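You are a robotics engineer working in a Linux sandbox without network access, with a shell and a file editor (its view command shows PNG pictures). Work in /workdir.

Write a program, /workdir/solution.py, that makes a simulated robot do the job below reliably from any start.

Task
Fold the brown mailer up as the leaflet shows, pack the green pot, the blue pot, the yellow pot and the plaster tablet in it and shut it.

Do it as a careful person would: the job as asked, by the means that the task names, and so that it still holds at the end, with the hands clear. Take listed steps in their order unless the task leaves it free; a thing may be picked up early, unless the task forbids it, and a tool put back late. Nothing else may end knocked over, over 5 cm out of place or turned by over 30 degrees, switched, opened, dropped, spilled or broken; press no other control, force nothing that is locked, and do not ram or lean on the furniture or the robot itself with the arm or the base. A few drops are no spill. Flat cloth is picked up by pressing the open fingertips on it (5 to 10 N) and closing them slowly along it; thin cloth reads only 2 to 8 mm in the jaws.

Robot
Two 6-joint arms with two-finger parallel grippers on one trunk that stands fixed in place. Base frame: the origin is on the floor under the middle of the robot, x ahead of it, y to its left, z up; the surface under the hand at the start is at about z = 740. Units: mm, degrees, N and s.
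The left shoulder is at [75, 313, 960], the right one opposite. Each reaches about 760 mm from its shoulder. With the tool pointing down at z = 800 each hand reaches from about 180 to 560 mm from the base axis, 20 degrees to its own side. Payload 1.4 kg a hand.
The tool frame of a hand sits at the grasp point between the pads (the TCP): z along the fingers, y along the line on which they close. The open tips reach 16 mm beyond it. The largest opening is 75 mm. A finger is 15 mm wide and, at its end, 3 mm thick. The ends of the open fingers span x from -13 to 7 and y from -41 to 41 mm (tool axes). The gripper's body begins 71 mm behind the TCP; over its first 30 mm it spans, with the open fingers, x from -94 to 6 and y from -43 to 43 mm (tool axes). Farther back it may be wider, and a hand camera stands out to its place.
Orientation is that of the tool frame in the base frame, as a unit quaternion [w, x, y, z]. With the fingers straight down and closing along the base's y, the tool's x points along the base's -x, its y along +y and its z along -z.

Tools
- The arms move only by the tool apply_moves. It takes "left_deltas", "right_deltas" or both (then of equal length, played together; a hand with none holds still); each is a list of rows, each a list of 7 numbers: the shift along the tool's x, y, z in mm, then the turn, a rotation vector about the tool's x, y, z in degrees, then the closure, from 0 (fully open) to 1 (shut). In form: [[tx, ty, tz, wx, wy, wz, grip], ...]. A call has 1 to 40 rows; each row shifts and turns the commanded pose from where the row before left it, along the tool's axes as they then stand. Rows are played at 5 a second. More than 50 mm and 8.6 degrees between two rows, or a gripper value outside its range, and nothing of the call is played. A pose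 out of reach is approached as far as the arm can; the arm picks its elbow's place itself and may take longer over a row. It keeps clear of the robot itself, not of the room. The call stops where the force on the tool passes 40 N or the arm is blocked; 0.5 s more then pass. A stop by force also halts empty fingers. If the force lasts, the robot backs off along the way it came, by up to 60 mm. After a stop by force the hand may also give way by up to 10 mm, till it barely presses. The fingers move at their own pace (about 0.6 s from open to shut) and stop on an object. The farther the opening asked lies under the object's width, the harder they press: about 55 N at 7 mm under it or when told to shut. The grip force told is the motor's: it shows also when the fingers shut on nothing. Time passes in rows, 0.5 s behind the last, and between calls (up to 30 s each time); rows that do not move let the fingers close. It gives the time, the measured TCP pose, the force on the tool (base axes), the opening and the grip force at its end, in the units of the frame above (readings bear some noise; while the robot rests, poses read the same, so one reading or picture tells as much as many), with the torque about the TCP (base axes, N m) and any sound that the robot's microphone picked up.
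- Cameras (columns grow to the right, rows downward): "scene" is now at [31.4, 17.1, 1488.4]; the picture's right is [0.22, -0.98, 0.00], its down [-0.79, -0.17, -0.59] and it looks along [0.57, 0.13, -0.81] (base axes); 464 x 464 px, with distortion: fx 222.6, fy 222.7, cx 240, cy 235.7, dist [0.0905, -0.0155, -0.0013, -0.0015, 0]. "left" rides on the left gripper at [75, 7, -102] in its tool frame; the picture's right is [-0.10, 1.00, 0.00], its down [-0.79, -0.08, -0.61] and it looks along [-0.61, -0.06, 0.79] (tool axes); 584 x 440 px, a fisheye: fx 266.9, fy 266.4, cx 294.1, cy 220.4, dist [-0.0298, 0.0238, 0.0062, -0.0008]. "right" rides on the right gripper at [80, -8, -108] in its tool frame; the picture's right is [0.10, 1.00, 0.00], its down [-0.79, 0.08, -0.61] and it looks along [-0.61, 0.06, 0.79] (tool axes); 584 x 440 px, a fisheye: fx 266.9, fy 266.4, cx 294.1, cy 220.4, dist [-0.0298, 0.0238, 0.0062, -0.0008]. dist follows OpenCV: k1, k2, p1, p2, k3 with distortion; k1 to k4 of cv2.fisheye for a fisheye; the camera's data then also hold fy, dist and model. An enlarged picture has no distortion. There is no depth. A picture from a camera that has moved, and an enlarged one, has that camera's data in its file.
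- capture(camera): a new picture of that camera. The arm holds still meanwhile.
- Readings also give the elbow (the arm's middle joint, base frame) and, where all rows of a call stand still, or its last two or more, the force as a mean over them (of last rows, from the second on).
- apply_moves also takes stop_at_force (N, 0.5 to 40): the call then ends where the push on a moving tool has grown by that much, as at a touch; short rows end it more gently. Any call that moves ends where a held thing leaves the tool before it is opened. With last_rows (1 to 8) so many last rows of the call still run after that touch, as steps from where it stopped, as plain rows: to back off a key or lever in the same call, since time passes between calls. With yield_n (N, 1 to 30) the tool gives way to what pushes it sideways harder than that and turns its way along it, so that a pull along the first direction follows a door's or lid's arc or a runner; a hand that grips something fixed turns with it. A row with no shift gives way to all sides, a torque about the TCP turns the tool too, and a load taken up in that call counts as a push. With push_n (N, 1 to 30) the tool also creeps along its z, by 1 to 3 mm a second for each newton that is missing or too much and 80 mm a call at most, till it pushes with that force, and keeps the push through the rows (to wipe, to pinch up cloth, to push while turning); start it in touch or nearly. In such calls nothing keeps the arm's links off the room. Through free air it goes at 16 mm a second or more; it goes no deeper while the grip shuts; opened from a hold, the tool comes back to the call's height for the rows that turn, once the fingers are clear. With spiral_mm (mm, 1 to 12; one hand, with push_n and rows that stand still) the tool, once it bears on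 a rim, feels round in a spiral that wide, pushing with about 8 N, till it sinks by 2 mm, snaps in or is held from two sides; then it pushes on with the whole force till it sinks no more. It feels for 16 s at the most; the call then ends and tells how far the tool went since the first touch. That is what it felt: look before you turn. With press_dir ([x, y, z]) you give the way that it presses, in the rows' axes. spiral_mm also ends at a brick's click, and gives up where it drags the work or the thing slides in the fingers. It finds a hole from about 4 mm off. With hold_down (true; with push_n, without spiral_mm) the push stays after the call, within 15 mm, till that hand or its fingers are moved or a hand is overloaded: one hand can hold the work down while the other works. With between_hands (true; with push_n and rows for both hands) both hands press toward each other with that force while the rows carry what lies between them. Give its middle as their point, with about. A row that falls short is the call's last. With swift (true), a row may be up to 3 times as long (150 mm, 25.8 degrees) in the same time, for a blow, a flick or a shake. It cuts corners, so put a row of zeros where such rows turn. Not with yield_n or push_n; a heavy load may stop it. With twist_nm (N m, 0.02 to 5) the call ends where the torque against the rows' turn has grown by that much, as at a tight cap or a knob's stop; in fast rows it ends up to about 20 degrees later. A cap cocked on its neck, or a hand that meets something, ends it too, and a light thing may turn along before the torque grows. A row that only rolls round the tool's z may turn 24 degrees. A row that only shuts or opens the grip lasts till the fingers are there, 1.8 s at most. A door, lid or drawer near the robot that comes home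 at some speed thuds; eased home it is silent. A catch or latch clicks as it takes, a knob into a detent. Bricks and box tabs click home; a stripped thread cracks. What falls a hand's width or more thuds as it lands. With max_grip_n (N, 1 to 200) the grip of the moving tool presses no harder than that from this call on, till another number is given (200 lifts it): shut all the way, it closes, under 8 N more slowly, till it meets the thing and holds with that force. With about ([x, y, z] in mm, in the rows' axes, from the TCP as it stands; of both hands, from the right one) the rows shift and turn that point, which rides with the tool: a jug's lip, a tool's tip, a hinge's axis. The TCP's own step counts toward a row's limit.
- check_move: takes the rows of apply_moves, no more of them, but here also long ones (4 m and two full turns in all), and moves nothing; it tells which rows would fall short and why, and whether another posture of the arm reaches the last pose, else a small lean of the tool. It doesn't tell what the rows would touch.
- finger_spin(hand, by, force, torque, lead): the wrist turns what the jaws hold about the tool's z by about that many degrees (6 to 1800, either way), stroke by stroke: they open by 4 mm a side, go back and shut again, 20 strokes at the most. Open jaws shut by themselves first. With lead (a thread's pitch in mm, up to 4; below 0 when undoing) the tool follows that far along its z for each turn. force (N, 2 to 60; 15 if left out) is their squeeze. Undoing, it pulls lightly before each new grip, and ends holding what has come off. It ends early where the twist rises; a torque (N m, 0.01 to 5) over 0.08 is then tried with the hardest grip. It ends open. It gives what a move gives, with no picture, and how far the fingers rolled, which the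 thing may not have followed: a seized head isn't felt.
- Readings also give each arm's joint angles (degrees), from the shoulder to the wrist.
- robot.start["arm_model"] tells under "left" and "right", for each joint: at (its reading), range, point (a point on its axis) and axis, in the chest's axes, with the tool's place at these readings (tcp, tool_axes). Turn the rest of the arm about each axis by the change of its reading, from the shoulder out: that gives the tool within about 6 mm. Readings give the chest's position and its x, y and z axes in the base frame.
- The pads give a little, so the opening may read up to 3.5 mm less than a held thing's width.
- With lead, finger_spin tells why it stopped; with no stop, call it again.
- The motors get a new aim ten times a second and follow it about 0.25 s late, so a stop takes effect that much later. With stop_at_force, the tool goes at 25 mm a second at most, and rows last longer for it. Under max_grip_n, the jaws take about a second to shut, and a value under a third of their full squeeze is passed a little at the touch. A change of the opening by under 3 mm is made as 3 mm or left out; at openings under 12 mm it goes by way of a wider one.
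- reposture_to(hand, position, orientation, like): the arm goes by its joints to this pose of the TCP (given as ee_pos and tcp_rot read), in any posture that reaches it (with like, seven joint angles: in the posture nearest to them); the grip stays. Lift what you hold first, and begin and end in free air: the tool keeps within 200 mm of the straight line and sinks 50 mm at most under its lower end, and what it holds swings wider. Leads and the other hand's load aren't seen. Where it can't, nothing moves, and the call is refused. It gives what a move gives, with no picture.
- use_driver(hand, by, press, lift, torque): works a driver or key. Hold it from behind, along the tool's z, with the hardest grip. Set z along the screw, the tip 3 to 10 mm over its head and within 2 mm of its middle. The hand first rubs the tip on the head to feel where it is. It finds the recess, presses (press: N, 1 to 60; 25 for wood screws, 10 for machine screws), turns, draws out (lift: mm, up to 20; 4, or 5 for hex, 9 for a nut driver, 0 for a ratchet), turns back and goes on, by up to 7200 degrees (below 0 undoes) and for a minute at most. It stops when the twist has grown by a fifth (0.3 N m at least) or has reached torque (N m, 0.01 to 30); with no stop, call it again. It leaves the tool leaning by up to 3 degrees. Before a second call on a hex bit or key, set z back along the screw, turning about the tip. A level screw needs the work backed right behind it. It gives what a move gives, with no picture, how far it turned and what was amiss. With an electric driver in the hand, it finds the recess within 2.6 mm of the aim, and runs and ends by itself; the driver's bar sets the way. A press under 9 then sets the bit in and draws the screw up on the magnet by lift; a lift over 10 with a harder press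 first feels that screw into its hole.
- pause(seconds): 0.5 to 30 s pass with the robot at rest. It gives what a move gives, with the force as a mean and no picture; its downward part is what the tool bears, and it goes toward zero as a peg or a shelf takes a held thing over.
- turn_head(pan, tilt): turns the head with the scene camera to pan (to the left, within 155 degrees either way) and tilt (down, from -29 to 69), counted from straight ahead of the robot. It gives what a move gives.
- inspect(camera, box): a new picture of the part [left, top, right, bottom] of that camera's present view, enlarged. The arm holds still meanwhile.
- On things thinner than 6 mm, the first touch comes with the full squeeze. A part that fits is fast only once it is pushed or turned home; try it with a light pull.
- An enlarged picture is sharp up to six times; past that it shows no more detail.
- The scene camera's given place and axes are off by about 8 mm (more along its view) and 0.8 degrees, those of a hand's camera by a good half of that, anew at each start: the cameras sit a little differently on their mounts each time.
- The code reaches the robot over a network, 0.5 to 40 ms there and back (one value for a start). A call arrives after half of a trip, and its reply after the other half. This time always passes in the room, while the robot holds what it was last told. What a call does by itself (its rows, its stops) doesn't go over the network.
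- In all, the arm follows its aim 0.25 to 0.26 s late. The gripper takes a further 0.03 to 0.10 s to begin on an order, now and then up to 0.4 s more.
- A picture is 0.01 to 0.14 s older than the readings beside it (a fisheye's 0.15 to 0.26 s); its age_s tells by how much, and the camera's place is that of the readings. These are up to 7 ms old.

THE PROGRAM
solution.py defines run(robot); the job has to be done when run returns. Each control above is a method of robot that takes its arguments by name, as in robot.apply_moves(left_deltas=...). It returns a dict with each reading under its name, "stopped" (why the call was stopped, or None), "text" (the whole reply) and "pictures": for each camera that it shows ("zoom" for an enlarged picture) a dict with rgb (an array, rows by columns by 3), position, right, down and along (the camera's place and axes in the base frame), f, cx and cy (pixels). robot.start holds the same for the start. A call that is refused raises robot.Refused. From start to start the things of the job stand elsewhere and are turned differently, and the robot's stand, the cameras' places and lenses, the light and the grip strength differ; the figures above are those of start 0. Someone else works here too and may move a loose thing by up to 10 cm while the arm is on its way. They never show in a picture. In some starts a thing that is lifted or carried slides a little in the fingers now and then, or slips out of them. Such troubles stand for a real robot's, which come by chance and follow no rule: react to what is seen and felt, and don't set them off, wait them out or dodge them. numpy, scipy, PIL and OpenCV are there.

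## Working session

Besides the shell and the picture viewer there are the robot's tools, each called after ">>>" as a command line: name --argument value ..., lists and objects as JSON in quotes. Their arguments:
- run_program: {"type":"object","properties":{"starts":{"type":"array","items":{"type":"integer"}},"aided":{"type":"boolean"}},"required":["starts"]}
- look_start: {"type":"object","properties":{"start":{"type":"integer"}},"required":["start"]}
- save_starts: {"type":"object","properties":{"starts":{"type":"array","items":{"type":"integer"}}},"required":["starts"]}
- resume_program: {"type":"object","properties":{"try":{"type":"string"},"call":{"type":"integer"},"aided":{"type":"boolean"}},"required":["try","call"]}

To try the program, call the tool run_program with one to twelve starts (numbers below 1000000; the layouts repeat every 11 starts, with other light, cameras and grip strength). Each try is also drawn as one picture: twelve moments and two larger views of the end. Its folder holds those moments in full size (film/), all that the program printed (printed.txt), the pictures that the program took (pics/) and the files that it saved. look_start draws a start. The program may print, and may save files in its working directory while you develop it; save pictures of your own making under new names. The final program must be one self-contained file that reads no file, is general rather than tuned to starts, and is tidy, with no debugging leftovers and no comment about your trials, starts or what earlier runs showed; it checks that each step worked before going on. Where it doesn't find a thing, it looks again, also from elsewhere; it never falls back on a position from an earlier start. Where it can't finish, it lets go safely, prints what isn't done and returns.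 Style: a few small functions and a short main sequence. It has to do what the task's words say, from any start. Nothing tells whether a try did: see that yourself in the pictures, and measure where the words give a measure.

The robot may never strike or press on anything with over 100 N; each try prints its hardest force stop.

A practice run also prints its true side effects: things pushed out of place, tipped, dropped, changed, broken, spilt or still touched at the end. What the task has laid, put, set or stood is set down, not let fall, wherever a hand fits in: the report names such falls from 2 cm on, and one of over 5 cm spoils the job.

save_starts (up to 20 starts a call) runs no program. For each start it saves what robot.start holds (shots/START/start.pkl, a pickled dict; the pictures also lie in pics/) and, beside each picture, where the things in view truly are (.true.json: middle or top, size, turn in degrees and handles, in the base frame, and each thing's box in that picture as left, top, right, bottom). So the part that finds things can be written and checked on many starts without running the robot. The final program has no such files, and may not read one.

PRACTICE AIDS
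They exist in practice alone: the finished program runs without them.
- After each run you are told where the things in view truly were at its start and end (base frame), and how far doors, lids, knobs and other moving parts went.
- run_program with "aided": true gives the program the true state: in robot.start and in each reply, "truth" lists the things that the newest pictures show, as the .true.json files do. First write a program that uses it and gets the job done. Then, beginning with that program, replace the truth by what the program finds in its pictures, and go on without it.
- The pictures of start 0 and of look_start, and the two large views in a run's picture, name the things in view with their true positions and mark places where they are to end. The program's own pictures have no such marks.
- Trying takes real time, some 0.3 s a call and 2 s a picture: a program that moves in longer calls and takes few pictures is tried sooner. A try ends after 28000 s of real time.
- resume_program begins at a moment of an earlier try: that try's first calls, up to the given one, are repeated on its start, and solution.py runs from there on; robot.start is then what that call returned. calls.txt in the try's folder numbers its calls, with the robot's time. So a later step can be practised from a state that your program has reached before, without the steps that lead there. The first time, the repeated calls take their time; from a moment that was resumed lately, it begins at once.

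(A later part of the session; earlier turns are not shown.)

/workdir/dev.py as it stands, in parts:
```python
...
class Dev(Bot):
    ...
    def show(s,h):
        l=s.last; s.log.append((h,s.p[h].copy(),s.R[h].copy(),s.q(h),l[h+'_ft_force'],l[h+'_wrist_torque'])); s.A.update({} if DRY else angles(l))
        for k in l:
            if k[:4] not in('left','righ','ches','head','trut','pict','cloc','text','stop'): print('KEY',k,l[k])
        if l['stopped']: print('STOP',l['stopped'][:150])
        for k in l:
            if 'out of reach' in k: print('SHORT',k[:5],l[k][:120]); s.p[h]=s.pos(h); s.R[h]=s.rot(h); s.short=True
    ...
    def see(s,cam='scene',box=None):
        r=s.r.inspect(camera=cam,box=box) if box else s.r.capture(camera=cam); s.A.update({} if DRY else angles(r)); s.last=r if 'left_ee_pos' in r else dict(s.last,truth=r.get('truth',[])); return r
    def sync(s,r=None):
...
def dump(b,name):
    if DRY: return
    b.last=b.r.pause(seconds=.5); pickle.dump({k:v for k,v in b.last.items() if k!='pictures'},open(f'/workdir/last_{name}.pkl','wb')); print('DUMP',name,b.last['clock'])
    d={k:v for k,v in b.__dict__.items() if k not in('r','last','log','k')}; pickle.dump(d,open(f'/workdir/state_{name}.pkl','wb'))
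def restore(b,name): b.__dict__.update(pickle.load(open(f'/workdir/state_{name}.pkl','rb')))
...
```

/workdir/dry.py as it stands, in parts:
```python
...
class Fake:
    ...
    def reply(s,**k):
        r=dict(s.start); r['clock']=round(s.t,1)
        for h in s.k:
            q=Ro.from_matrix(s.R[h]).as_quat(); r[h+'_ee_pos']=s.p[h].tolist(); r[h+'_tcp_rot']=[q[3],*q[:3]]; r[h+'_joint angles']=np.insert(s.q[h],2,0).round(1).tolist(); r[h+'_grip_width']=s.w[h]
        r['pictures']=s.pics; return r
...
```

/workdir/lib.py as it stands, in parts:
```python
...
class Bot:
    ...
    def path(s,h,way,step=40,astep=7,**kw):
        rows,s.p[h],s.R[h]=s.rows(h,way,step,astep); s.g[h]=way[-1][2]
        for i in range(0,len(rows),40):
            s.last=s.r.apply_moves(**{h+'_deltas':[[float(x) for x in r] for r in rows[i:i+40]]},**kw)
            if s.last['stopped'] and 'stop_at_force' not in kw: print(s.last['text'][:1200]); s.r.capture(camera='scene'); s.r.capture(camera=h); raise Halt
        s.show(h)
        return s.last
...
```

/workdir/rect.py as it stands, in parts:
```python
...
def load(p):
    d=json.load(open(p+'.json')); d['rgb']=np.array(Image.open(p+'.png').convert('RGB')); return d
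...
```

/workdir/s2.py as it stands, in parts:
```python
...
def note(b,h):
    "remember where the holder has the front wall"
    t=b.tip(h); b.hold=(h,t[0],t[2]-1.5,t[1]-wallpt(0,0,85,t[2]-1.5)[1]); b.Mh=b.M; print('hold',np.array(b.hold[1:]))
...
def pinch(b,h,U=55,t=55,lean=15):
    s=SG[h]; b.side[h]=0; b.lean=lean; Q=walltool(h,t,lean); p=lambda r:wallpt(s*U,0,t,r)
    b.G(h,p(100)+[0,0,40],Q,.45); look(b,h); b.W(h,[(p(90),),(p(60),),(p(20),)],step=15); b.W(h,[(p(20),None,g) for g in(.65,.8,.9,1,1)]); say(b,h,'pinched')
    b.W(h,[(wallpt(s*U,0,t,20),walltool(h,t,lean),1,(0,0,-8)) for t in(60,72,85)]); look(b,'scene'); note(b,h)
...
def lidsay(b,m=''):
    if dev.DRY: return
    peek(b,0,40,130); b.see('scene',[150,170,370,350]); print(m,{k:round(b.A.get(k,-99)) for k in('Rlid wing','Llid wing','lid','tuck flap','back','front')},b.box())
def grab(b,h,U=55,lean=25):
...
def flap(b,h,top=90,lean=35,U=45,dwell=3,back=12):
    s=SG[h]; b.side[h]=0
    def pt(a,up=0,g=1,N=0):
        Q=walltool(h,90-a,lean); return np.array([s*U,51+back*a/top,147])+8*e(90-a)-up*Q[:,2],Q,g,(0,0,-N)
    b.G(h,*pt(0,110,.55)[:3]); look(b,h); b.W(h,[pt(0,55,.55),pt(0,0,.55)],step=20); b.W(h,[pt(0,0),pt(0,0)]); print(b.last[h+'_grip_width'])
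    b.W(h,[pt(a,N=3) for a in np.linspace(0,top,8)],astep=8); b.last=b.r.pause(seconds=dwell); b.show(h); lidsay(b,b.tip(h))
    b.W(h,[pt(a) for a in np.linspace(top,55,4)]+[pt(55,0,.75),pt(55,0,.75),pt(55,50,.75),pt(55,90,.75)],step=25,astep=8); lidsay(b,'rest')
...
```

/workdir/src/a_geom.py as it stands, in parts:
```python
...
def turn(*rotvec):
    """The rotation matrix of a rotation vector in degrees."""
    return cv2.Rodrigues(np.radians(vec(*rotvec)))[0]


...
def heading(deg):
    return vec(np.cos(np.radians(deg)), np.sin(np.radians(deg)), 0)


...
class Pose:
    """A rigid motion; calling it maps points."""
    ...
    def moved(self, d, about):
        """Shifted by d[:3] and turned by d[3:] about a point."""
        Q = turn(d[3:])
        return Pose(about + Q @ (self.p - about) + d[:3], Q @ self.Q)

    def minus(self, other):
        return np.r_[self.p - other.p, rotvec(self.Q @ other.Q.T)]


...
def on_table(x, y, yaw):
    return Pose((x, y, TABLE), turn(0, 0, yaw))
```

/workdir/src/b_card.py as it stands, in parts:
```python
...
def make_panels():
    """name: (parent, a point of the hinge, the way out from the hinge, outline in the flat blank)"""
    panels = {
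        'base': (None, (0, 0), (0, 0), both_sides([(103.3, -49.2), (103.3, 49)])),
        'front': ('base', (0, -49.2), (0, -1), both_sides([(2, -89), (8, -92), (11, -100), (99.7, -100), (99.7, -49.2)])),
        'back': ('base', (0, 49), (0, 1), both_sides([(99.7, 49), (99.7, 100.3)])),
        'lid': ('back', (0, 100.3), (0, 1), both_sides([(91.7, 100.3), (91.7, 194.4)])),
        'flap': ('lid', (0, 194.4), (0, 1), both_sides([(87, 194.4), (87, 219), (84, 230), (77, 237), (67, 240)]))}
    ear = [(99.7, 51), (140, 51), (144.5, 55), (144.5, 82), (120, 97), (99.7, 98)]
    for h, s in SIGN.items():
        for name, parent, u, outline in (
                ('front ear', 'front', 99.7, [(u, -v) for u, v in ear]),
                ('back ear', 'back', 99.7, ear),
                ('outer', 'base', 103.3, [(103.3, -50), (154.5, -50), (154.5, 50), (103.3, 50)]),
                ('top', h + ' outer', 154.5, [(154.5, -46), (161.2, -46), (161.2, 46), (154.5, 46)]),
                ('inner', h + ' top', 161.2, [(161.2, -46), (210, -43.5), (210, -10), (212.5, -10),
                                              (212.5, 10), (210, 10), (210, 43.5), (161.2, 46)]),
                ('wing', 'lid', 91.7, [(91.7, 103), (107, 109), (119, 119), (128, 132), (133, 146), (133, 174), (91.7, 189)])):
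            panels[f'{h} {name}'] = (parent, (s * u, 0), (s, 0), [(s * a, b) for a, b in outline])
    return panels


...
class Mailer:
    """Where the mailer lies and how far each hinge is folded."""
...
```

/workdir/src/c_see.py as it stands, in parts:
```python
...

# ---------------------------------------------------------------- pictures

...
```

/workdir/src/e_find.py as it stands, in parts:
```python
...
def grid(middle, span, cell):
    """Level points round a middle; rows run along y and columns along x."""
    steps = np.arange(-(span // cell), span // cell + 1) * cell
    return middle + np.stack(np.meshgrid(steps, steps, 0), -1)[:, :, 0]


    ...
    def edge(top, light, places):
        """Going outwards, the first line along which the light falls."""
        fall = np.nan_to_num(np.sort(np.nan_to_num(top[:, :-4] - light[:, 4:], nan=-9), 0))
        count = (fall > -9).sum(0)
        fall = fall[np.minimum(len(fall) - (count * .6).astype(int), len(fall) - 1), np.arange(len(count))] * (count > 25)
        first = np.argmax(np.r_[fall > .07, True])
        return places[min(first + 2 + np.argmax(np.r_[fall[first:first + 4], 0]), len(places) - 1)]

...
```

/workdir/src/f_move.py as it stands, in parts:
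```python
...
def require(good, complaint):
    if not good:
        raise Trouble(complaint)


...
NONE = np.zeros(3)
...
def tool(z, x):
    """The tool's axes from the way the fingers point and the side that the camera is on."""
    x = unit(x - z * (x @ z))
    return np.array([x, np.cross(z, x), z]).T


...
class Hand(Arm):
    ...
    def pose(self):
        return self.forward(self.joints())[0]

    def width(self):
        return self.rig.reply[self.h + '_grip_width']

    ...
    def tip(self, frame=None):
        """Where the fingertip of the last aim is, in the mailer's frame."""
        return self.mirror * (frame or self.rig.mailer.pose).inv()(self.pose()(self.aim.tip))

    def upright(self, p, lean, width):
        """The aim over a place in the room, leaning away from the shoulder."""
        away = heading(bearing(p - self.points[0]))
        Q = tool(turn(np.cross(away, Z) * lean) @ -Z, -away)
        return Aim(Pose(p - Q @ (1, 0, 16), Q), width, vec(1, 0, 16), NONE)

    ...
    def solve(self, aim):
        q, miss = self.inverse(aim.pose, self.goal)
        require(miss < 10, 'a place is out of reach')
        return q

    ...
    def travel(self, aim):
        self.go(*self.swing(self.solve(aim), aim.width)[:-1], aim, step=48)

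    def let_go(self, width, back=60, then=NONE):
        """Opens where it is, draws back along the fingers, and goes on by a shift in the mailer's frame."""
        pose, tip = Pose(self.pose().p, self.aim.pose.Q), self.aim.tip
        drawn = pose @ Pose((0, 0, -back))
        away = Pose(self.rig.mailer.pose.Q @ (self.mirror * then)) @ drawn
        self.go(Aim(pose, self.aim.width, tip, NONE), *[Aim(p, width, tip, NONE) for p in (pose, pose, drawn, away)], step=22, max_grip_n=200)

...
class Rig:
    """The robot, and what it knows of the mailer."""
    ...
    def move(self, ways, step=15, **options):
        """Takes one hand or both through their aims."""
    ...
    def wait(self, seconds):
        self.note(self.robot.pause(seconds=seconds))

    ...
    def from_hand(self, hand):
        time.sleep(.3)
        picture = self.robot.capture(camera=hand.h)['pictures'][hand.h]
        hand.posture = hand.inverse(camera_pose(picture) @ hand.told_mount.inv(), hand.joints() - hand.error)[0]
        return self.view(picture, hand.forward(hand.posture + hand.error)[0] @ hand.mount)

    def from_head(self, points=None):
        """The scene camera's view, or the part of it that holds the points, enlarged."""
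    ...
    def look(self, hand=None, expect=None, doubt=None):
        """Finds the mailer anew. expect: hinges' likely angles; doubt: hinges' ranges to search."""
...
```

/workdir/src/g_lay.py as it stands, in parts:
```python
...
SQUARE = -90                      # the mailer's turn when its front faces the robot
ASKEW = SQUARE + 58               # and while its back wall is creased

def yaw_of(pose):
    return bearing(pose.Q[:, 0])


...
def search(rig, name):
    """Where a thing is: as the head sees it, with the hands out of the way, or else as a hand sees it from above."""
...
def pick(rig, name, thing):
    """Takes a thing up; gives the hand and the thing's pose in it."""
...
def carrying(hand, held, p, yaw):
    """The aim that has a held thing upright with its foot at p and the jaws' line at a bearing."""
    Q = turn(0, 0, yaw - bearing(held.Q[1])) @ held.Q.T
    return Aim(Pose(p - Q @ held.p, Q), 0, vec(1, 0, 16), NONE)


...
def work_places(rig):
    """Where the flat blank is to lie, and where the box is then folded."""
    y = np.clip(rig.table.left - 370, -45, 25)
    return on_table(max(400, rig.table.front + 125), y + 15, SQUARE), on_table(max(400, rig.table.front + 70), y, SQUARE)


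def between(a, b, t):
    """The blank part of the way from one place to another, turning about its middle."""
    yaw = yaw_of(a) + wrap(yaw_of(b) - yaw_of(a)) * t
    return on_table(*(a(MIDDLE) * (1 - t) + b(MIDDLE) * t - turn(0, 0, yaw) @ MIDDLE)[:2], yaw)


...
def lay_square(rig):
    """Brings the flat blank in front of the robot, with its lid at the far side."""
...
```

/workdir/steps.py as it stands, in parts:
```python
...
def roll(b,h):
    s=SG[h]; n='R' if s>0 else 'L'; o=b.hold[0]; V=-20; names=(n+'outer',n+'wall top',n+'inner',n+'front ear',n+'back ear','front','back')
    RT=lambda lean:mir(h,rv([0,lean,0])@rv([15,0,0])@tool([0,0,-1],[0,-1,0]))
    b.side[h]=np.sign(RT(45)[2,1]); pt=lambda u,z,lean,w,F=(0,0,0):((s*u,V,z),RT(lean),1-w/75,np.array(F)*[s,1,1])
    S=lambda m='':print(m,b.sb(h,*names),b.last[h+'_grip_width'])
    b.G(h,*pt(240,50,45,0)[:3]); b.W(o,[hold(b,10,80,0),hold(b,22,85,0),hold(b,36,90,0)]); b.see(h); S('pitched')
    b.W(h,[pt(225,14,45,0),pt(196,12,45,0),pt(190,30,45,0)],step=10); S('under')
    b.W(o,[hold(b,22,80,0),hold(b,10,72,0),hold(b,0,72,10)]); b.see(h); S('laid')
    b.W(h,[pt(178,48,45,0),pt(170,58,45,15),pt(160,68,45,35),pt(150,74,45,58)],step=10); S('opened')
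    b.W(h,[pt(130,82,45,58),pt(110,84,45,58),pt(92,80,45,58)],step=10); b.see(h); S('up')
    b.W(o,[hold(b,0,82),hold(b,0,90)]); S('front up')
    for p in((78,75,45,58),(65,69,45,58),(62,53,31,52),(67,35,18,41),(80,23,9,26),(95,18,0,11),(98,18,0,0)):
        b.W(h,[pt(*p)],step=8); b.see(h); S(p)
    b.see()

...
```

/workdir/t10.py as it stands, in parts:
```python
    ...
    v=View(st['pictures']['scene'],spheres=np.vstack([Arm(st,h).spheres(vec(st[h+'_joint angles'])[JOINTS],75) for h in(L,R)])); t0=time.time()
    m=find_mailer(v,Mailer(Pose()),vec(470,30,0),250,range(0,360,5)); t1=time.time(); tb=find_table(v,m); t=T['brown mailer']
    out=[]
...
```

```bash
cd /workdir; cat > src/h_fold.py <<'E'
from g_lay import *

# ---------------------------------------------------------------- folding the tray

def slope(angle):
    """The way along a panel that rises towards the front at an angle."""
    return turn(-angle, 0, 0) @ -Y


def wall_point(u, pitch, angle, r):
    """A place r up the front wall, which stands at an angle to the table while the base is pitched up about its back edge."""
    return vec(u, 49, 1.5) + 98.2 * slope(pitch) + r * slope(angle)


def wall_tool(angle, lean):
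    return turn(90 - angle, 0, 0) @ turn(0, lean, 0) @ tool(-Z, X)


def side_tool(lean, aside):
    return turn(0, lean, 0) @ turn(aside, 0, 0) @ tool(-Z, -Y)


def end_tool(lean, spin):
    return turn(0, 0, spin) @ turn(0, lean, 0) @ tool(-Z, -X)


class Holder:
    """A hand that pinches the front wall."""

    def __init__(self, hand, lean, angle=85):
        self.hand, self.lean, self.frame = hand, lean, hand.rig.mailer.pose
        self.u, v, z = hand.tip()
        self.r = z - 1.5
        self.shift = (v - wall_point(0, 0, angle, self.r)[1]) * Y

    def at(self, pitch, angle, press=10, frame=None):
        p = wall_point(self.u, pitch, angle, self.r) + self.shift
        return self.hand.at(p, wall_tool(angle, self.lean), 0, -press * Z, frame=frame or self.frame)

    def go(self, *stops, step=15):
        self.hand.go(*(self.at(*stop) for stop in stops), step=step)
        require(self.hand.width() > 1, 'the front wall slipped out')


def release(rig, angle=65):
    """The holder lets the front wall down to an angle and leaves it."""
    holder, rig.holder = rig.holder, None
    if holder:
        holder.hand.go(holder.at(0, angle, 0))
        holder.hand.let_go(30, 75, vec(90, 0, 40))
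        rig.mailer.angles['front'] = min(rig.mailer.angles['front'], angle)


def hold_front(rig, hand, lean, u=55):
    """Has the hand hold the creased front wall upright."""
    if rig.holder and rig.holder.hand is hand:
        return
    release(rig)
    angle = np.clip(rig.look(doubt={'front': (10, 90)})['front'], 35, 88)
    hand.travel(hand.at(wall_point(u, 0, angle, 100) + vec(20, 0, 40), wall_tool(angle, lean), 40))
    angle = np.clip(rig.look(hand)['front'], 35, 88)
    hand.go(*(hand.at(wall_point(u, 0, angle, r), wall_tool(angle, lean), w) for r, w in ((90, 40), (60, 40), (22, 40), (22, 26), (22, 15), (22, 7), (22, 0), (22, 0))))
    require(1 < hand.width() < 5, 'the front wall is not in the hand')
    hand.go(*(hand.at(wall_point(u, 0, a, 22), wall_tool(a, lean), 0, -8 * Z) for a in np.linspace(angle, 85, 4)), step=10)
    rig.look(expect={'front': 85})
    rig.holder = Holder(hand, lean)


def lift_front(rig):
    """The right hand holds the back wall down; a finger of the left rolls up the front edge, gets under it and pinches it."""
    left, right, u = rig.hands[L], rig.hands[R], 40

    def finger(p, angle, lean, spin, force=NONE):
        return left.at(p, turn(0, 0, -spin) @ wall_tool(angle, lean), 64, force, finger=-Y - Z)

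    def press(z, force=NONE):
        return right.at((35, 82, z), tool(turn(0, 0, -15) @ turn(0, 22, 0) @ -Z, heading(-25)), 0, force)

    left.travel(finger((u, -112, 55), 76, -8, 15))
    rig.look(left)
    right.travel(press(70))
    right.go(press(12), press(7), press(3), press(3, (0, -2, -22)), step=25)
    rig.look(left)
    left.go(*(finger((u, -111, z), 76, -8, 15, f * -Z) for z, f in ((10, 0), (6, 0), (2, 0), (-1, 3))))
    z = left.tip()[2]
    left.go(finger((u, -100, z), 76, -8, 15, (0, 0, -3)), finger((u, -100, z), 76, -8, 15, (0, 6, -3)), step=8)
    touch = vec(0, left.tip()[1] + 100, z)

    def raised(pitch, angle, lean, spin, r, push):
        p = wall_point(u, pitch, pitch, r) - 1.5 * slope(pitch + 90) + touch * (pitch < 40)
        return finger(p, angle, lean, spin, -push * slope(pitch) + (.5 + pitch / 60) * slope(pitch + 90))

    left.go(*(raised(*a, 51, 6) for a in ((0, 76, -8, 15), (2, 76, -8, 15), (4, 76, 0, 15), (5, 76, 15, 15), (5, 76, 30, 15),
                                          (6, 66, 30, 5), (8, 56, 30, 0), (14, 52, 30, 0), (20, 50, 30, 0))), step=8)
    right.go(press(3, (0, -3, -14)), step=25)
    left.go(*(raised(pitch, 50, 30, 0, r, push) for pitch, r, push in ((28, 46, 5), (36, 36, 3), (44, 26, 1), (50, 20, 0))), step=8)
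    left.go(*(left.at(wall_point(u, 50, 50, 20), wall_tool(50, 30), w, 1.5 * slope(140)) for w in (49, 34, 19, 7, 0, 0)))
    right.go(press(5), right.at((60, 90, 60), rig.mailer.pose.Q.T @ right.aim.pose.Q, 0), right.at((220, 60, 120), rig.mailer.pose.Q.T @ right.aim.pose.Q, 0), step=30)
    require(1 < left.width() < 5, 'the front edge did not come up')
    rig.holder = Holder(left, 30)
    rig.holder.u, rig.holder.r, rig.holder.shift = u, 20, NONE


def crease_back(rig, pitch):
    """The holder turns the base over on to the back wall, then sets it down with the front wall raised."""
    holder, work = rig.holder, work_places(rig)[1]

    def at(frame, pitch, angle, rise=0, back=0, press=0):
        return holder.at(pitch, angle, press, frame @ Pose((0, -back, rise)))

    def turned(t):
        return on_table(*work.p[:2], SQUARE + (ASKEW - SQUARE) * t)

    askew, start = turned(1), holder.frame
    way = [at(between(start, askew @ Pose((0, -30, 0)), t), pitch + (60 - pitch) * t, max(pitch, 50) + 15 * t, 8) for t in np.linspace(0, 1, 8)]
    way += [at(askew, a, a, 0, back, 4) for a, back in zip(range(70, 141, 10), (30, 30, 25, 15, 5, 0, 0, 0))]
    holder.hand.go(*way, at(askew, 156, 156, press=10))
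    rig.wait(5)
    way = [at(askew, a, a, rise) for a, rise in ((135, 5), (120, 15), (105, 20), (90, 20), (75, 20))]
    way += [at(turned(1 - t), 70 - 50 * t, 75 + 15 * t, 12) for t in np.linspace(0, 1, 8)]
    holder.hand.go(*way, at(work, 8, 90, 5), step=20)
    holder.frame = work
    holder.go((0, 85, 8), step=8)
    rig.mailer = Mailer(work, rig.mailer.angles)
    rig.look(expect={'front': 85, 'back': 80}, doubt={'back': (50, 100)})
    rig.holder = Holder(holder.hand, holder.lean)


def raise_walls(rig):
    """Leaflet 2: the front and back walls."""
    angles = rig.look()
    if angles['front'] < 20:
        rig.holder = None
        lay_square(rig)
        lift_front(rig)
        crease_back(rig, 50)
    if rig.mailer.angles['back'] < 68:
        hold_front(rig, rig.hands[L], 30, 40)
        crease_back(rig, 0)
    require(rig.mailer.angles['back'] > 62, 'the back wall does not stay up')


def fold_ear(rig, hand, wall):
    name, side = f'{hand.h} {wall} ear', -1 if wall == 'front' else 1
    flip, Q = vec(1, -side, 1), end_tool(33, 10 * (side < 0))

    def at(angle, r=32, gap=3, push=0, shift=NONE):
        hinge = vec(99.7, side * (49 + 18.5 / np.tan(np.radians(rig.mailer.angles[wall]))), 20)
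        return hand.at(hinge + flip * (r * heading(angle) - gap * heading(angle + 90)) + shift, Q, 0, flip * push * heading(angle + 90))

    hand.travel(at(-45, 40, shift=vec(45, 0, 60)))
    rig.look(hand)
    hand.go(at(-45, 40, shift=vec(45, 0, 35)), at(-45, 40, shift=vec(45, 0, 10)), at(-45, 40), step=20)
    hand.go(at(-20, 36), *(at(a, min(32, 38 - a / 14), push=1.5) for a in (0, 15, 30, 45, 60, 75, 90, 110, 130, 150)), at(165, 26, 0, 2), step=10)
    rig.wait(3)
    hand.go(*(at(a, 30, 8) for a in (115, 90, 60)), at(50, 30, 10, shift=vec(35, 0, 25)), at(50, 30, 10, shift=vec(70, 0, 50)), step=20)
    require(rig.look(hand, {name: 95}, {name: (0, 130)})[name] > 75, f'the {name} does not stay in')


def fold_ears(rig, h):
    """Leaflet 3, on one side."""
    for wall in ('front', 'back'):
        if rig.mailer.angles[f'{h} {wall} ear'] < 75:
            hold_front(rig, rig.hands[OTHER[h]], 30 if h == R else 15, 40 if h == R else 55)
            fold_ear(rig, rig.hands[h], wall)


def side_aim(hand, u, z, lean, width, press=0, v=-12, aside=25):
    """Jaws across the side wall; the place is that of the upper, inner finger."""
    return hand.at((u, v, z), side_tool(lean, aside), width, -press * Z, finger=Z - X)


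def crease_side(rig):
    """The holder pitches the base so that the right hand gets under the side flap and can crease it."""
    hand, name = rig.hands[R], 'right outer'
    if rig.mailer.angles[name] > 25:
        return

    def way(*stops):
        return [side_aim(hand, u, z, 45, 0, v=-20, aside=15) for u, z in stops]

    hold_front(rig, rig.hands[L], 30, 40)
    hand.travel(*way((265, 60)))
    rig.look(hand)
    rig.holder.go((10, 88, 0), (20, 88, 0), (30, 88, 0))
    hand.go(*way((228, 12), (196, 10), (190, 28)), step=10)
    rig.holder.go((15, 82, 0), (5, 75, 0), (0, 75, 10))
    hand.go(*way((178, 48), (160, 68), (135, 82), (110, 86), (95, 84)), step=10)
    rig.wait(2)
    hand.go(*way((125, 82), (160, 66), (195, 45), (245, 55)))
    require(rig.look(hand, {name: 42, 'front': 75}, {name: (0, 70)})[name] > 25, 'the right side wall does not stay up')


def bear_on_ears(rig):
    """The left hand's fingers press on the left ears, which stands the front and back walls up; the holder leaves."""
    hand = rig.hands[L]

    def at(z, width, press=0, aside=.3):
        return hand.at((76, 2, z), end_tool(40, 4), width, (0, aside * press, -press))

    hold_front(rig, rig.hands[R], 15)
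    rig.holder.go((0, 80))
    hand.travel(at(100, 44))
    rig.look(hand, {'front': 80})
    hand.go(at(85, 44), at(70, 44), at(58, 44), at(54, 44), at(50, 44), at(46, 44, 4))
    rig.move({hand: [at(43, 36, 6), at(40, 28, 8), at(37, 20, 12), at(36, 14, 12)],
              rig.holder.hand: [rig.holder.at(0, a, 5) for a in (85, 90, 94, 94)]}, 6)
    hand.go(at(36, 14, 12, 0))
    release(rig, 92)
    hand.go(at(36, 14, 6, 0), at(36, 19, 6, 0), at(36, 19, 6, 0))


def roll_side(rig, hand):
    """Leaflet 4 and 5 on one side: up with the wall, over the ears, and down till its tab clicks. The hand keeps its pinch."""
    def way(*stops):
        return [side_aim(hand, *stop) for stop in stops]

    clicks, h = rig.clicks, hand.h
    hand.go(*way((185, 42, 45, 0), (172, 57, 45, 15), (163, 66, 45, 35), (154, 72, 45, 58), (134, 80, 45, 58), (114, 82, 45, 58), (96, 78, 45, 62)), step=10)
    hand.go(*way((82, 73, 45, 66), (70, 66, 45, 66), (66, 50, 32, 62), (69, 36, 20, 54), (75, 23, 10, 44), (81, 14, 5, 34, 2), (86, 13, 5, 24, 2)), step=8)
    hand.go(*way(*[(98, 13, 3, 0)] * 8), step=8, max_grip_n=25)
    for lean in (-6, -15, -20):
        if rig.clicks == clicks:
            hand.go(*way(*[(99, 13, lean, 0, 10)] * 2), step=8)
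    hand.go(*way(*[(99, 13, 0, 0)] * 2))
    require(rig.clicks > clicks, f'the {h} tab did not click')
    rig.mailer.angles.update({f'{h} outer': 90, f'{h} top': 82, f'{h} inner': 98, f'{h} front ear': 90, f'{h} back ear': 90, 'front': 88, 'back': 87})


def roll_right(rig):
    hand = rig.hands[R]
    bear_on_ears(rig)
    hand.travel(side_aim(hand, 235, 55, 45, 0))
    rig.look(hand, {'front': 88, 'back': 87})
    roll_side(rig, hand)
    rig.hands[L].let_go(35, 0, vec(0, 0, 80))


def roll_left(rig):
    """The right hand tips the tray by its finished wall so that the left one gets under the other flap."""
    left, right = rig.hands[L], rig.hands[R]
    left.travel(side_aim(left, 260, 60, 45, 0))
    rig.look(left)
    grip, foot = right.aim, rig.mailer.pose((104, 0, 0))

    def tipped(angle, press=0):
        return grip._replace(pose=grip.pose.moved(np.r_[NONE, angle * rig.mailer.pose.Q[:, 1]], foot), force=-press * Z)

    right.go(tipped(5), tipped(11))
    left.go(*(side_aim(left, u, z, 45, 0) for u, z in ((228, 14), (194, 12), (190, 30))), step=10)
    right.go(tipped(4), tipped(0, 10))
    roll_side(rig, left)
    for hand in (left, right):
        hand.let_go(26, 0, vec(0, 0, 85))
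E
cat > src/i_shut.py <<'E'
from h_fold import *

# ---------------------------------------------------------------- packing and shutting

BERTHS = {'green pot': (-57, -57), 'blue pot': (-8, -18), 'yellow pot': (31, 21), 'plaster tablet': (67, 58)}   # lowered at, slid to


def pack(rig, name):
    """Lowers a thing into the tray and slides it up to its neighbour."""
    hand, held = pick(rig, name, search(rig, name))
    above, berth = BERTHS[name]
    side = SIGN[hand.h]

    def at(u, v, z):
        return carrying(hand, held, rig.mailer.pose((u, v, z)), yaw_of(rig.mailer.pose) + 90 + 90 * (1 + side) * 0)

    raise NotImplementedError
E
cat > src/j_main.py <<'E'
from i_shut import *
E
cat > hook.py <<'E'
"""Development wrapper: logs truth beside estimates, saves states and the data of each look."""
import sys,pickle,glob,os,io,re; sys.path.insert(0,'/workdir/src')
import j_main as J, f_move as F, g_lay as G
from j_main import *
np.set_printoptions(precision=1,suppress=True,linewidth=220)
TN={n:'brown mailer '+{'front':'front wall','back':'back wall','flap':'tuck flap'}.get(n,n.replace('outer','outer wall').replace('inner','inner wall').replace('top','wall top').replace('wing','lid wing')) for n in HINGES}
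short=lambda n:n.replace('left ','L').replace('right ','R').replace('front ear','fe').replace('back ear','be').replace('outer','out').replace('inner','in').replace('front','F').replace('back','B')
class Spy:
    def __init__(s,robot,n=0): s.r=robot; s.n=n; s.start=robot.start; s.Refused=robot.Refused; s.truth={}; s.t=robot.start['clock']
    def __getattr__(s,name):
        def f(**k):
            r=getattr(s.r,name)(**k); s.n+=name!='check_move'; s.t=r.get('clock',s.t)
            if name in('capture','inspect'): s.truth.update({t['name']:t for t in r.get('truth',[])})
            for k in r:
                if 'leant' in k or 'out of reach' in k or k=='heard': log('  !',k,str(r[k])[:110])
            return r
        return f
LOG=[]; SPY=None; SAVE=True
def log(*a):
    s=io.StringIO(); print(f'{SPY.n}@{SPY.t:.0f}',*a,file=s); LOG.append(s.getvalue())
    with open('log.txt','a') as f: f.write(s.getvalue())
def truth_of(T):
    t=T.get('brown mailer'); return (on_table(*t['centre'][:2],t['yaw']) if t else None),{n:T[TN[n]]['now'] for n in HINGES if TN[n] in T and 'now' in T[TN[n]]}
look0,settle0=Rig.look,F.settle; VIEWS=[]
def settle1(views,m,doubt):
    r=settle0(views,m,doubt); VIEWS.append(([(v.lens,v.pose,v.spheres) for v in views],m,doubt,r)); return r
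F.settle=settle1
def look1(rig,hand=None,expect=None,doubt=None):
    SPY.truth={}; VIEWS.clear()
    try: return look0(rig,hand,expect,doubt)
    finally:
        if VIEWS:
            m,q=max((v[3] for v in VIEWS),key=lambda r:r[1]); tp,ta=truth_of(SPY.truth)
            if SAVE: pickle.dump((VIEWS[0],tp,ta,getattr(rig,'gauge',None)),open(f'look{SPY.n:04d}.pkl','wb'))
            e=(getattr(rig,'gauge',Pose())@m.pose).minus(tp)[[0,1,5]] if tp else ''
            log('look',sys._getframe(1).f_code.co_name,hand.h[0] if hand else '-',f'q{q:.2f}'+'*'*(len(VIEWS)>1),np.round([*m.pose.p[:2],yaw_of(m.pose)]).astype(int),'err',e,' '.join(f'{short(n)}{a:.0f}'+(f'/{ta[n]:.0f}' if n in ta and abs(ta[n]-a)>3 else '' if n in ta else '?') for n,a in m.angles.items() if abs(a)>4 or abs(ta.get(n,0))>4))
Rig.look=look1
move0=Rig.move
def move1(rig,ways,step=15,**o):
    f=sys._getframe(1)
    while f.f_code.co_name in('go','travel','move1','let_go','home'): f=f.f_back
    try: move0(rig,ways,step,**o)
    finally:
        for hand in ways:
            M=rig.mailer.pose; want=hand.mirror*M.inv()(hand.aim.pose(hand.aim.tip)); T={t['name']:t for t in rig.reply.get('truth',[])}
            log('  .',f.f_code.co_name,f.f_lineno,hand.h[0],np.round(want).astype(int),'off',np.round(hand.tip()-want).astype(int),f'w{hand.width():.1f}','F',round(np.linalg.norm(rig.reply[hand.h+'_ft_force'])))
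Rig.move=move1
cal0=G.calibrate
def cal1(arms,blank,S):
    r=cal0(arms,blank,S); rig=arms[L].rig; tp=truth_of(SPY.truth)[0]
    if tp: rig.gauge=tp@r[0].inv()
    log('cal',len(S),round(r[2].cost),r[0].minus(tp)[[0,1,5]] if tp else '',r[1].p,*[(a.error,(a.told_mount.inv()@a.mount).p) for a in arms.values()]); return r
G.calibrate=cal1
def checkpoint(rig,name):
    rig.wait(.5); r,rig.robot=rig.robot,None; rep=rig.reply; rig.reply={k:v for k,v in rep.items() if k!='pictures'}
    if SAVE: pickle.dump((rig,SPY.n,name),open(f'state_{name}.pkl','wb'))
    rig.robot=r; log('== done',name,time.strftime('%X'))
def begin(robot,resume=None):
    global SPY
    if robot.start['clock']>0 and resume:
        for f in sorted(glob.glob('/workdir/runs/*/state_*.pkl'))[::-1]:
            rig,n,name=pickle.load(open(f,'rb'))
            if abs(rig.reply['clock']-robot.start['clock'])<.25 and np.allclose(rig.reply['left_ee_pos'],robot.start['left_ee_pos'],atol=1.5):
                SPY=rig.robot=Spy(robot,n); log('resumed',f); return rig,name
        raise SystemExit('no state')
    SPY=Spy(robot); return Rig(SPY),None
E
cat > solution.py <<'E'
import sys; sys.path.insert(0,'/workdir')
import hook,traceback
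from hook import *
def run(robot):
    rig,done=begin(robot,True)
    steps=[('survey',survey),('clear',clear_table),('square',lay_square),('walls',raise_walls),('earsR',lambda r:fold_ears(r,R)),('side',crease_side),('earsL',lambda r:fold_ears(r,L)),('rollR',roll_right),('rollL',roll_left)]
    if done: steps=steps[[n for n,_ in steps].index(done)+1:]
    for name,f in steps:
        try: f(rig)
        except Trouble as e: log('TROUBLE',name,e); print('TROUBLE',name,str(e)[:100]); rig.from_head(grid(rig.mailer.pose.p,250,250).reshape(-1,3)); [rig.from_hand(h) for h in rig.hands.values()]; break
        except Exception: log(traceback.format_exc()); print(traceback.format_exc()[-400:]); break
        checkpoint(rig,name)
    else: print('all done')
E
grep -o '"name": "brown mailer[^"]*"' -h shots/*/pics/*.true.json | sort -u | tr '\n' ' '
```

```text
"name": "brown mailer back wall" "name": "brown mailer front wall" "name": "brown mailer inside" "name": "brown mailer left back ear" "name": "brown mailer left front ear" "name": "brown mailer left inner wall" "name": "brown mailer left lid wing" "name": "brown mailer left outer wall" "name": "brown mailer left wall top" "name": "brown mailer lid" "name": "brown mailer right back ear" "name": "brown mailer right front ear" "name": "brown mailer right inner wall" "name": "brown mailer right lid wing" "name": "brown mailer right outer wall" "name": "brown mailer right wall top" "name": "brown mailer tuck flap" "name": "brown mailer" 
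```

```bash
cd /workdir; for r in 063 064 066 067; do tail -n +4 runs/${r}_start0/solution.py; cut -c1-190 runs/${r}_start0/printed.txt | sed 's/array//g'; done
```

```text
def run(robot):
    b=Dev(robot); restore(b,'packed'); grab(b,L,70,40); carry(b,410,0,-90); letgo(b,L,86); look(b,'scene'); dump(b,'straight')
    top(b,L); wing3(b,R); untop(b,L); dump(b,'wingR'); top(b,R); wing3(b,L); dump(b,'wings'); flap2(b,R); dump(b,'flap'); shut(b,R); dump(b,'shut')
hold [-66.5  26.8   2.7]
DUMP straight 434.6
top 2.2
[111.3  34.7  95.8] {'Rlid wing': 22, 'Llid wing': 1, 'lid': 0, 'tuck flap': -1, 'back': 91, 'front': 89}  box[-1 -4  1] yaw-92.0 tilt0
[ 72.6  51.4 106. ] {'Rlid wing': 9, 'Llid wing': 1, 'lid': 0, 'tuck flap': -2, 'back': 91, 'front': 89}  box[-2 -4  1] yaw-92.0 tilt0
(([ 68.4,  48.3, 104.8]), 9.0, 0.0) {'Rlid wing': 8, 'Llid wing': 1, 'lid': 1, 'tuck flap': -3, 'back': 91, 'front': 89}  box[-2 -4  1] yaw-92.0 tilt0
rest {'Rlid wing': 7, 'Llid wing': 1, 'lid': 0, 'tuck flap': -1, 'back': 90, 'front': 89}  box[  2 -10   1] yaw-93.0 tilt0
DUMP wingR 464.6
top 2.2
[-112.1   34.9   94.3] {'Rlid wing': 7, 'Llid wing': 20, 'lid': -2, 'tuck flap': 0, 'back': 90, 'front': 90}  box[ 3 -5  1] yaw-84.0 tilt0
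[-71.7  52.9 107.3] {'Rlid wing': 7, 'Llid wing': 8, 'lid': 0, 'tuck flap': -2, 'back': 91, 'front': 90}  box[ 3 -4  1] yaw-85.0 tilt0
(([-68.8,  51.5, 103.6]), 9.2, 0.2) {'Rlid wing': 7, 'Llid wing': 7, 'lid': 0, 'tuck flap': -2, 'back': 91, 'front': 90}  box[ 3 -4  1] yaw-85.0 tilt0
rest {'Rlid wing': 7, 'Llid wing': 6, 'lid': 0, 'tuck flap': -2, 'back': 91, 'front': 90}  box[ 1 -7  1] yaw-85.0 tilt0
DUMP wings 497.4
[ 34.4  46.9 152.3] {'Rlid wing': 7, 'Llid wing': 6, 'lid': 2, 'tuck flap': 85, 'back': 90, 'front': 90}  box[-1 -8 13] yaw-86.0 tilt13
rest {'Rlid wing': 7, 'Llid wing': 6, 'lid': 1, 'tuck flap': 45, 'back': 90, 'front': 90}  box[-7 13  1] yaw-84.0 tilt0
DUMP flap 509.5
(([ -1.1,  26. , 160.7]), 30.0) {'Rlid wing': 7, 'Llid wing': 6, 'lid': 5, 'tuck flap': 52, 'back': 91, 'front': 90}  box[0 0 1] yaw-84.0 tilt0
(([ -1.4,   9.9, 150.6]), 30.1) {'Rlid wing': 7, 'Llid wing': 6, 'lid': 12, 'tuck flap': 72, 'back': 92, 'front': 90}  box[0 0 1] yaw-84.0 tilt0
(([ -0.2, -37.2, 111.5]), 33.4) {'Rlid wing': 0, 'Llid wing': 0, 'lid': 49, 'tuck flap': 72, 'back': 91, 'front': 90}  box[0 0 1] yaw-84.0 tilt0
(([ -0.6, -47.4,  70.3]), 36.5) {'Rlid wing': -16, 'Llid wing': 0, 'lid': 73, 'tuck flap': 63, 'back': 91, 'front': 90}  box[-1 12  1] yaw-83.0 tilt0
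(([ -1. , -44.7,  56.6]), 42.7) {'Rlid wing': -18, 'Llid wing': 0, 'lid': 79, 'tuck flap': 61, 'back': 91, 'front': 90}  box[-1 18  1] yaw-82.0 tilt0
[-3.   2.7 77.1] {'Rlid wing': -11, 'Llid wing': -13, 'lid': 72, 'tuck flap': 47, 'back': 91, 'front': 90}  box[-1 19  1] yaw-82.0 tilt0
[-2.3 -3.  59.3] {'Rlid wing': -23, 'Llid wing': -13, 'lid': 86, 'tuck flap': 41, 'back': 92, 'front': 90}  box[-1 19  1] yaw-82.0 tilt0
end {'Rlid wing': -10, 'Llid wing': -11, 'lid': 51, 'tuck flap': 41, 'back': 92, 'front': 90}  box[ 0 17  1] yaw-83.0 tilt0
DUMP shut 537.0
def run(robot):
    b=Dev(robot); restore(b,'straight')
    top(b,L); wing3(b,R); untop(b,L); dump(b,'wingR'); top(b,R,62,48); wing4(b,L); dump(b,'wings')
top 2.2
[105.6   7.8  98.4] {'Rlid wing': 72, 'Llid wing': 1, 'lid': -1, 'tuck flap': 0, 'back': 90, 'front': 89}  box[-1 -3  1] yaw-92.0 tilt0
[ 69.8  28.5 104.4] {'Rlid wing': 140, 'Llid wing': 1, 'lid': -1, 'tuck flap': 1, 'back': 90, 'front': 89}  box[ 0 -2  2] yaw-91.0 tilt0
(([ 68.6,  40.7, 100.9]), 8.5, 1.4) {'Rlid wing': 168, 'Llid wing': 1, 'lid': -1, 'tuck flap': 1, 'back': 90, 'front': 89}  box[ 0 -2  1] yaw-91.0 tilt0
rest {'Rlid wing': 97, 'Llid wing': 1, 'lid': -1, 'tuck flap': 1, 'back': 90, 'front': 89}  box[ 0 -2  1] yaw-91.0 tilt0
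DUMP wingR 465.5
top 2.2
wing 2.2
[-85.2  24.6  98.9] {'Rlid wing': 97, 'Llid wing': 98, 'lid': 0, 'tuck flap': 1, 'back': 90, 'front': 90}  box[1 0 2] yaw-88.0 tilt0
[-83.8  43.2  98.8] {'Rlid wing': 97, 'Llid wing': 115, 'lid': 2, 'tuck flap': 3, 'back': 90, 'front': 90}  box[1 4 4] yaw-90.0 tilt3
rest {'Rlid wing': 97, 'Llid wing': 64, 'lid': -1, 'tuck flap': 2, 'back': 90, 'front': 90}  box[2 2 1] yaw-89.0 tilt0
DUMP wings 495.2
def run(robot):
    b=Dev(robot); restore(b,'wingR')
    top(b,R,45); wing3(b,L,dwell=1); flap2(b,R,U=45,back=3); dump(b,'flap'); vgrip(b,R); unwing(b,L); dump(b,'vgrip'); shut(b,R); dump(b,'shut')
top 2.2
(([-73.4,  40.5,  93.2]), 6.4, 2.3) {'Rlid wing': 97, 'Llid wing': 170, 'lid': -1, 'tuck flap': 0, 'back': 90, 'front': 90}  box[ 0 -2  1] yaw-86.0 tilt0
[ 44.7  35.7 155.2] {'Rlid wing': 97, 'Llid wing': 170, 'lid': 1, 'tuck flap': 78, 'back': 90, 'front': 90}  box[0 0 5] yaw-85.0 tilt4
rest {'Rlid wing': 97, 'Llid wing': 170, 'lid': 0, 'tuck flap': 43, 'back': 90, 'front': 90}  box[-1  1  1] yaw-84.0 tilt0
DUMP flap 504.2
(([ 34.6,  16.8, 153.5]), ([ 35. ,  17.5, 149.2]), 41.0) {'Rlid wing': 97, 'Llid wing': 170, 'lid': 3, 'tuck flap': 82, 'back': 90, 'front': 90}  box[-1  0  1] yaw-85.0 tilt0
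(([ 36.4,  23.9, 137.6]), ([ 35. ,  21.3, 133.9]), 32.4) {'Rlid wing': 97, 'Llid wing': 171, 'lid': 1, 'tuck flap': 121, 'back': 90, 'front': 90}  box[-1  0  1] yaw-85.0 tilt0
rest {'Rlid wing': 97, 'Llid wing': 134, 'lid': 1, 'tuck flap': 122, 'back': 90, 'front': 90}  box[-1  0  2] yaw-85.0 tilt0
DUMP vgrip 517.8
(([ 33. ,  -7.9, 121.7]), ([ 35. , -20.4, 103.6]), 35.8) {'Rlid wing': 97, 'Llid wing': 125, 'lid': 14, 'tuck flap': 119, 'back': 91, 'front': 90}  box[-1  0  1] yaw-85.0 tilt0
(([ 29.7, -15.9,  87.8]), ([ 35. , -35.4,  69.7]), 43.0) {'Rlid wing': 97, 'Llid wing': 102, 'lid': 18, 'tuck flap': 107, 'back': 92, 'front': 90}  box[-2 -7  1] yaw-83.0 tilt0
(([ 35.3, -26. ,  64.8]), ([ 35. , -37.1,  54.9]), 44.0) {'Rlid wing': 97, 'Llid wing': 102, 'lid': 21, 'tuck flap': 90, 'back': 92, 'front': 90}  box[  0 -19   1] yaw-86.0 tilt0
[31.7  6.9 81.5] {'Rlid wing': 97, 'Llid wing': 102, 'lid': 10, 'tuck flap': 83, 'back': 91, 'front': 90}  box[ -3 -37   1] yaw-80.0 tilt0
[31.6 10.4 77.4] {'Rlid wing': 97, 'Llid wing': 102, 'lid': 20, 'tuck flap': 83, 'back': 90, 'front': 90}  box[ -3 -36   7] yaw-80.0 tilt6
end {'Rlid wing': 97, 'Llid wing': 102, 'lid': 11, 'tuck flap': 70, 'back': 90, 'front': 90}  box[ -1 -52   1] yaw-85.0 tilt0
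DUMP shut 538.1
def run(robot):
    b=Dev(robot); restore(b,'vgrip'); shut(b,R); dump(b,'shut')
(([ 33.7, -24.1, 107.7]), ([ 35. , -20.4, 103.6]), 32.8) {'Rlid wing': 97, 'Llid wing': 124, 'lid': 31, 'tuck flap': 119, 'back': 92, 'front': 90}  box[-1  0  1] yaw-84.0 tilt0
(([ 35.2, -44.7,  65.6]), ([ 35. , -34.8,  72.6]), 31.7) {'Rlid wing': 97, 'Llid wing': 102, 'lid': 67, 'tuck flap': 108, 'back': 92, 'front': 90}  box[-1  3  1] yaw-83.0 tilt0
(([ 34.8, -41. ,  57.7]), ([ 35. , -37. ,  57.9]), 31.2) {'Rlid wing': 97, 'Llid wing': 102, 'lid': 72, 'tuck flap': 108, 'back': 91, 'front': 89}  box[-1  7  1] yaw-82.0 tilt0
[ 35.4 -13.3  70.9] {'Rlid wing': 97, 'Llid wing': 102, 'lid': 77, 'tuck flap': 100, 'back': 92, 'front': 89}  box[-1  7  1] yaw-82.0 tilt0
[ 36.5 -18.   52.4] {'Rlid wing': 97, 'Llid wing': 102, 'lid': 91, 'tuck flap': 88, 'back': 92, 'front': 89}  box[-1  4  1] yaw-83.0 tilt0
end {'Rlid wing': 97, 'Llid wing': 102, 'lid': 91, 'tuck flap': 88, 'back': 92, 'front': 89}  box[-1  4  1] yaw-83.0 tilt0
end {'Rlid wing': 97, 'Llid wing': 102, 'lid': 91, 'tuck flap': 88, 'back': 92, 'front': 89}  box[-1  4  1] yaw-83.0 tilt0
DUMP shut 549.0
```

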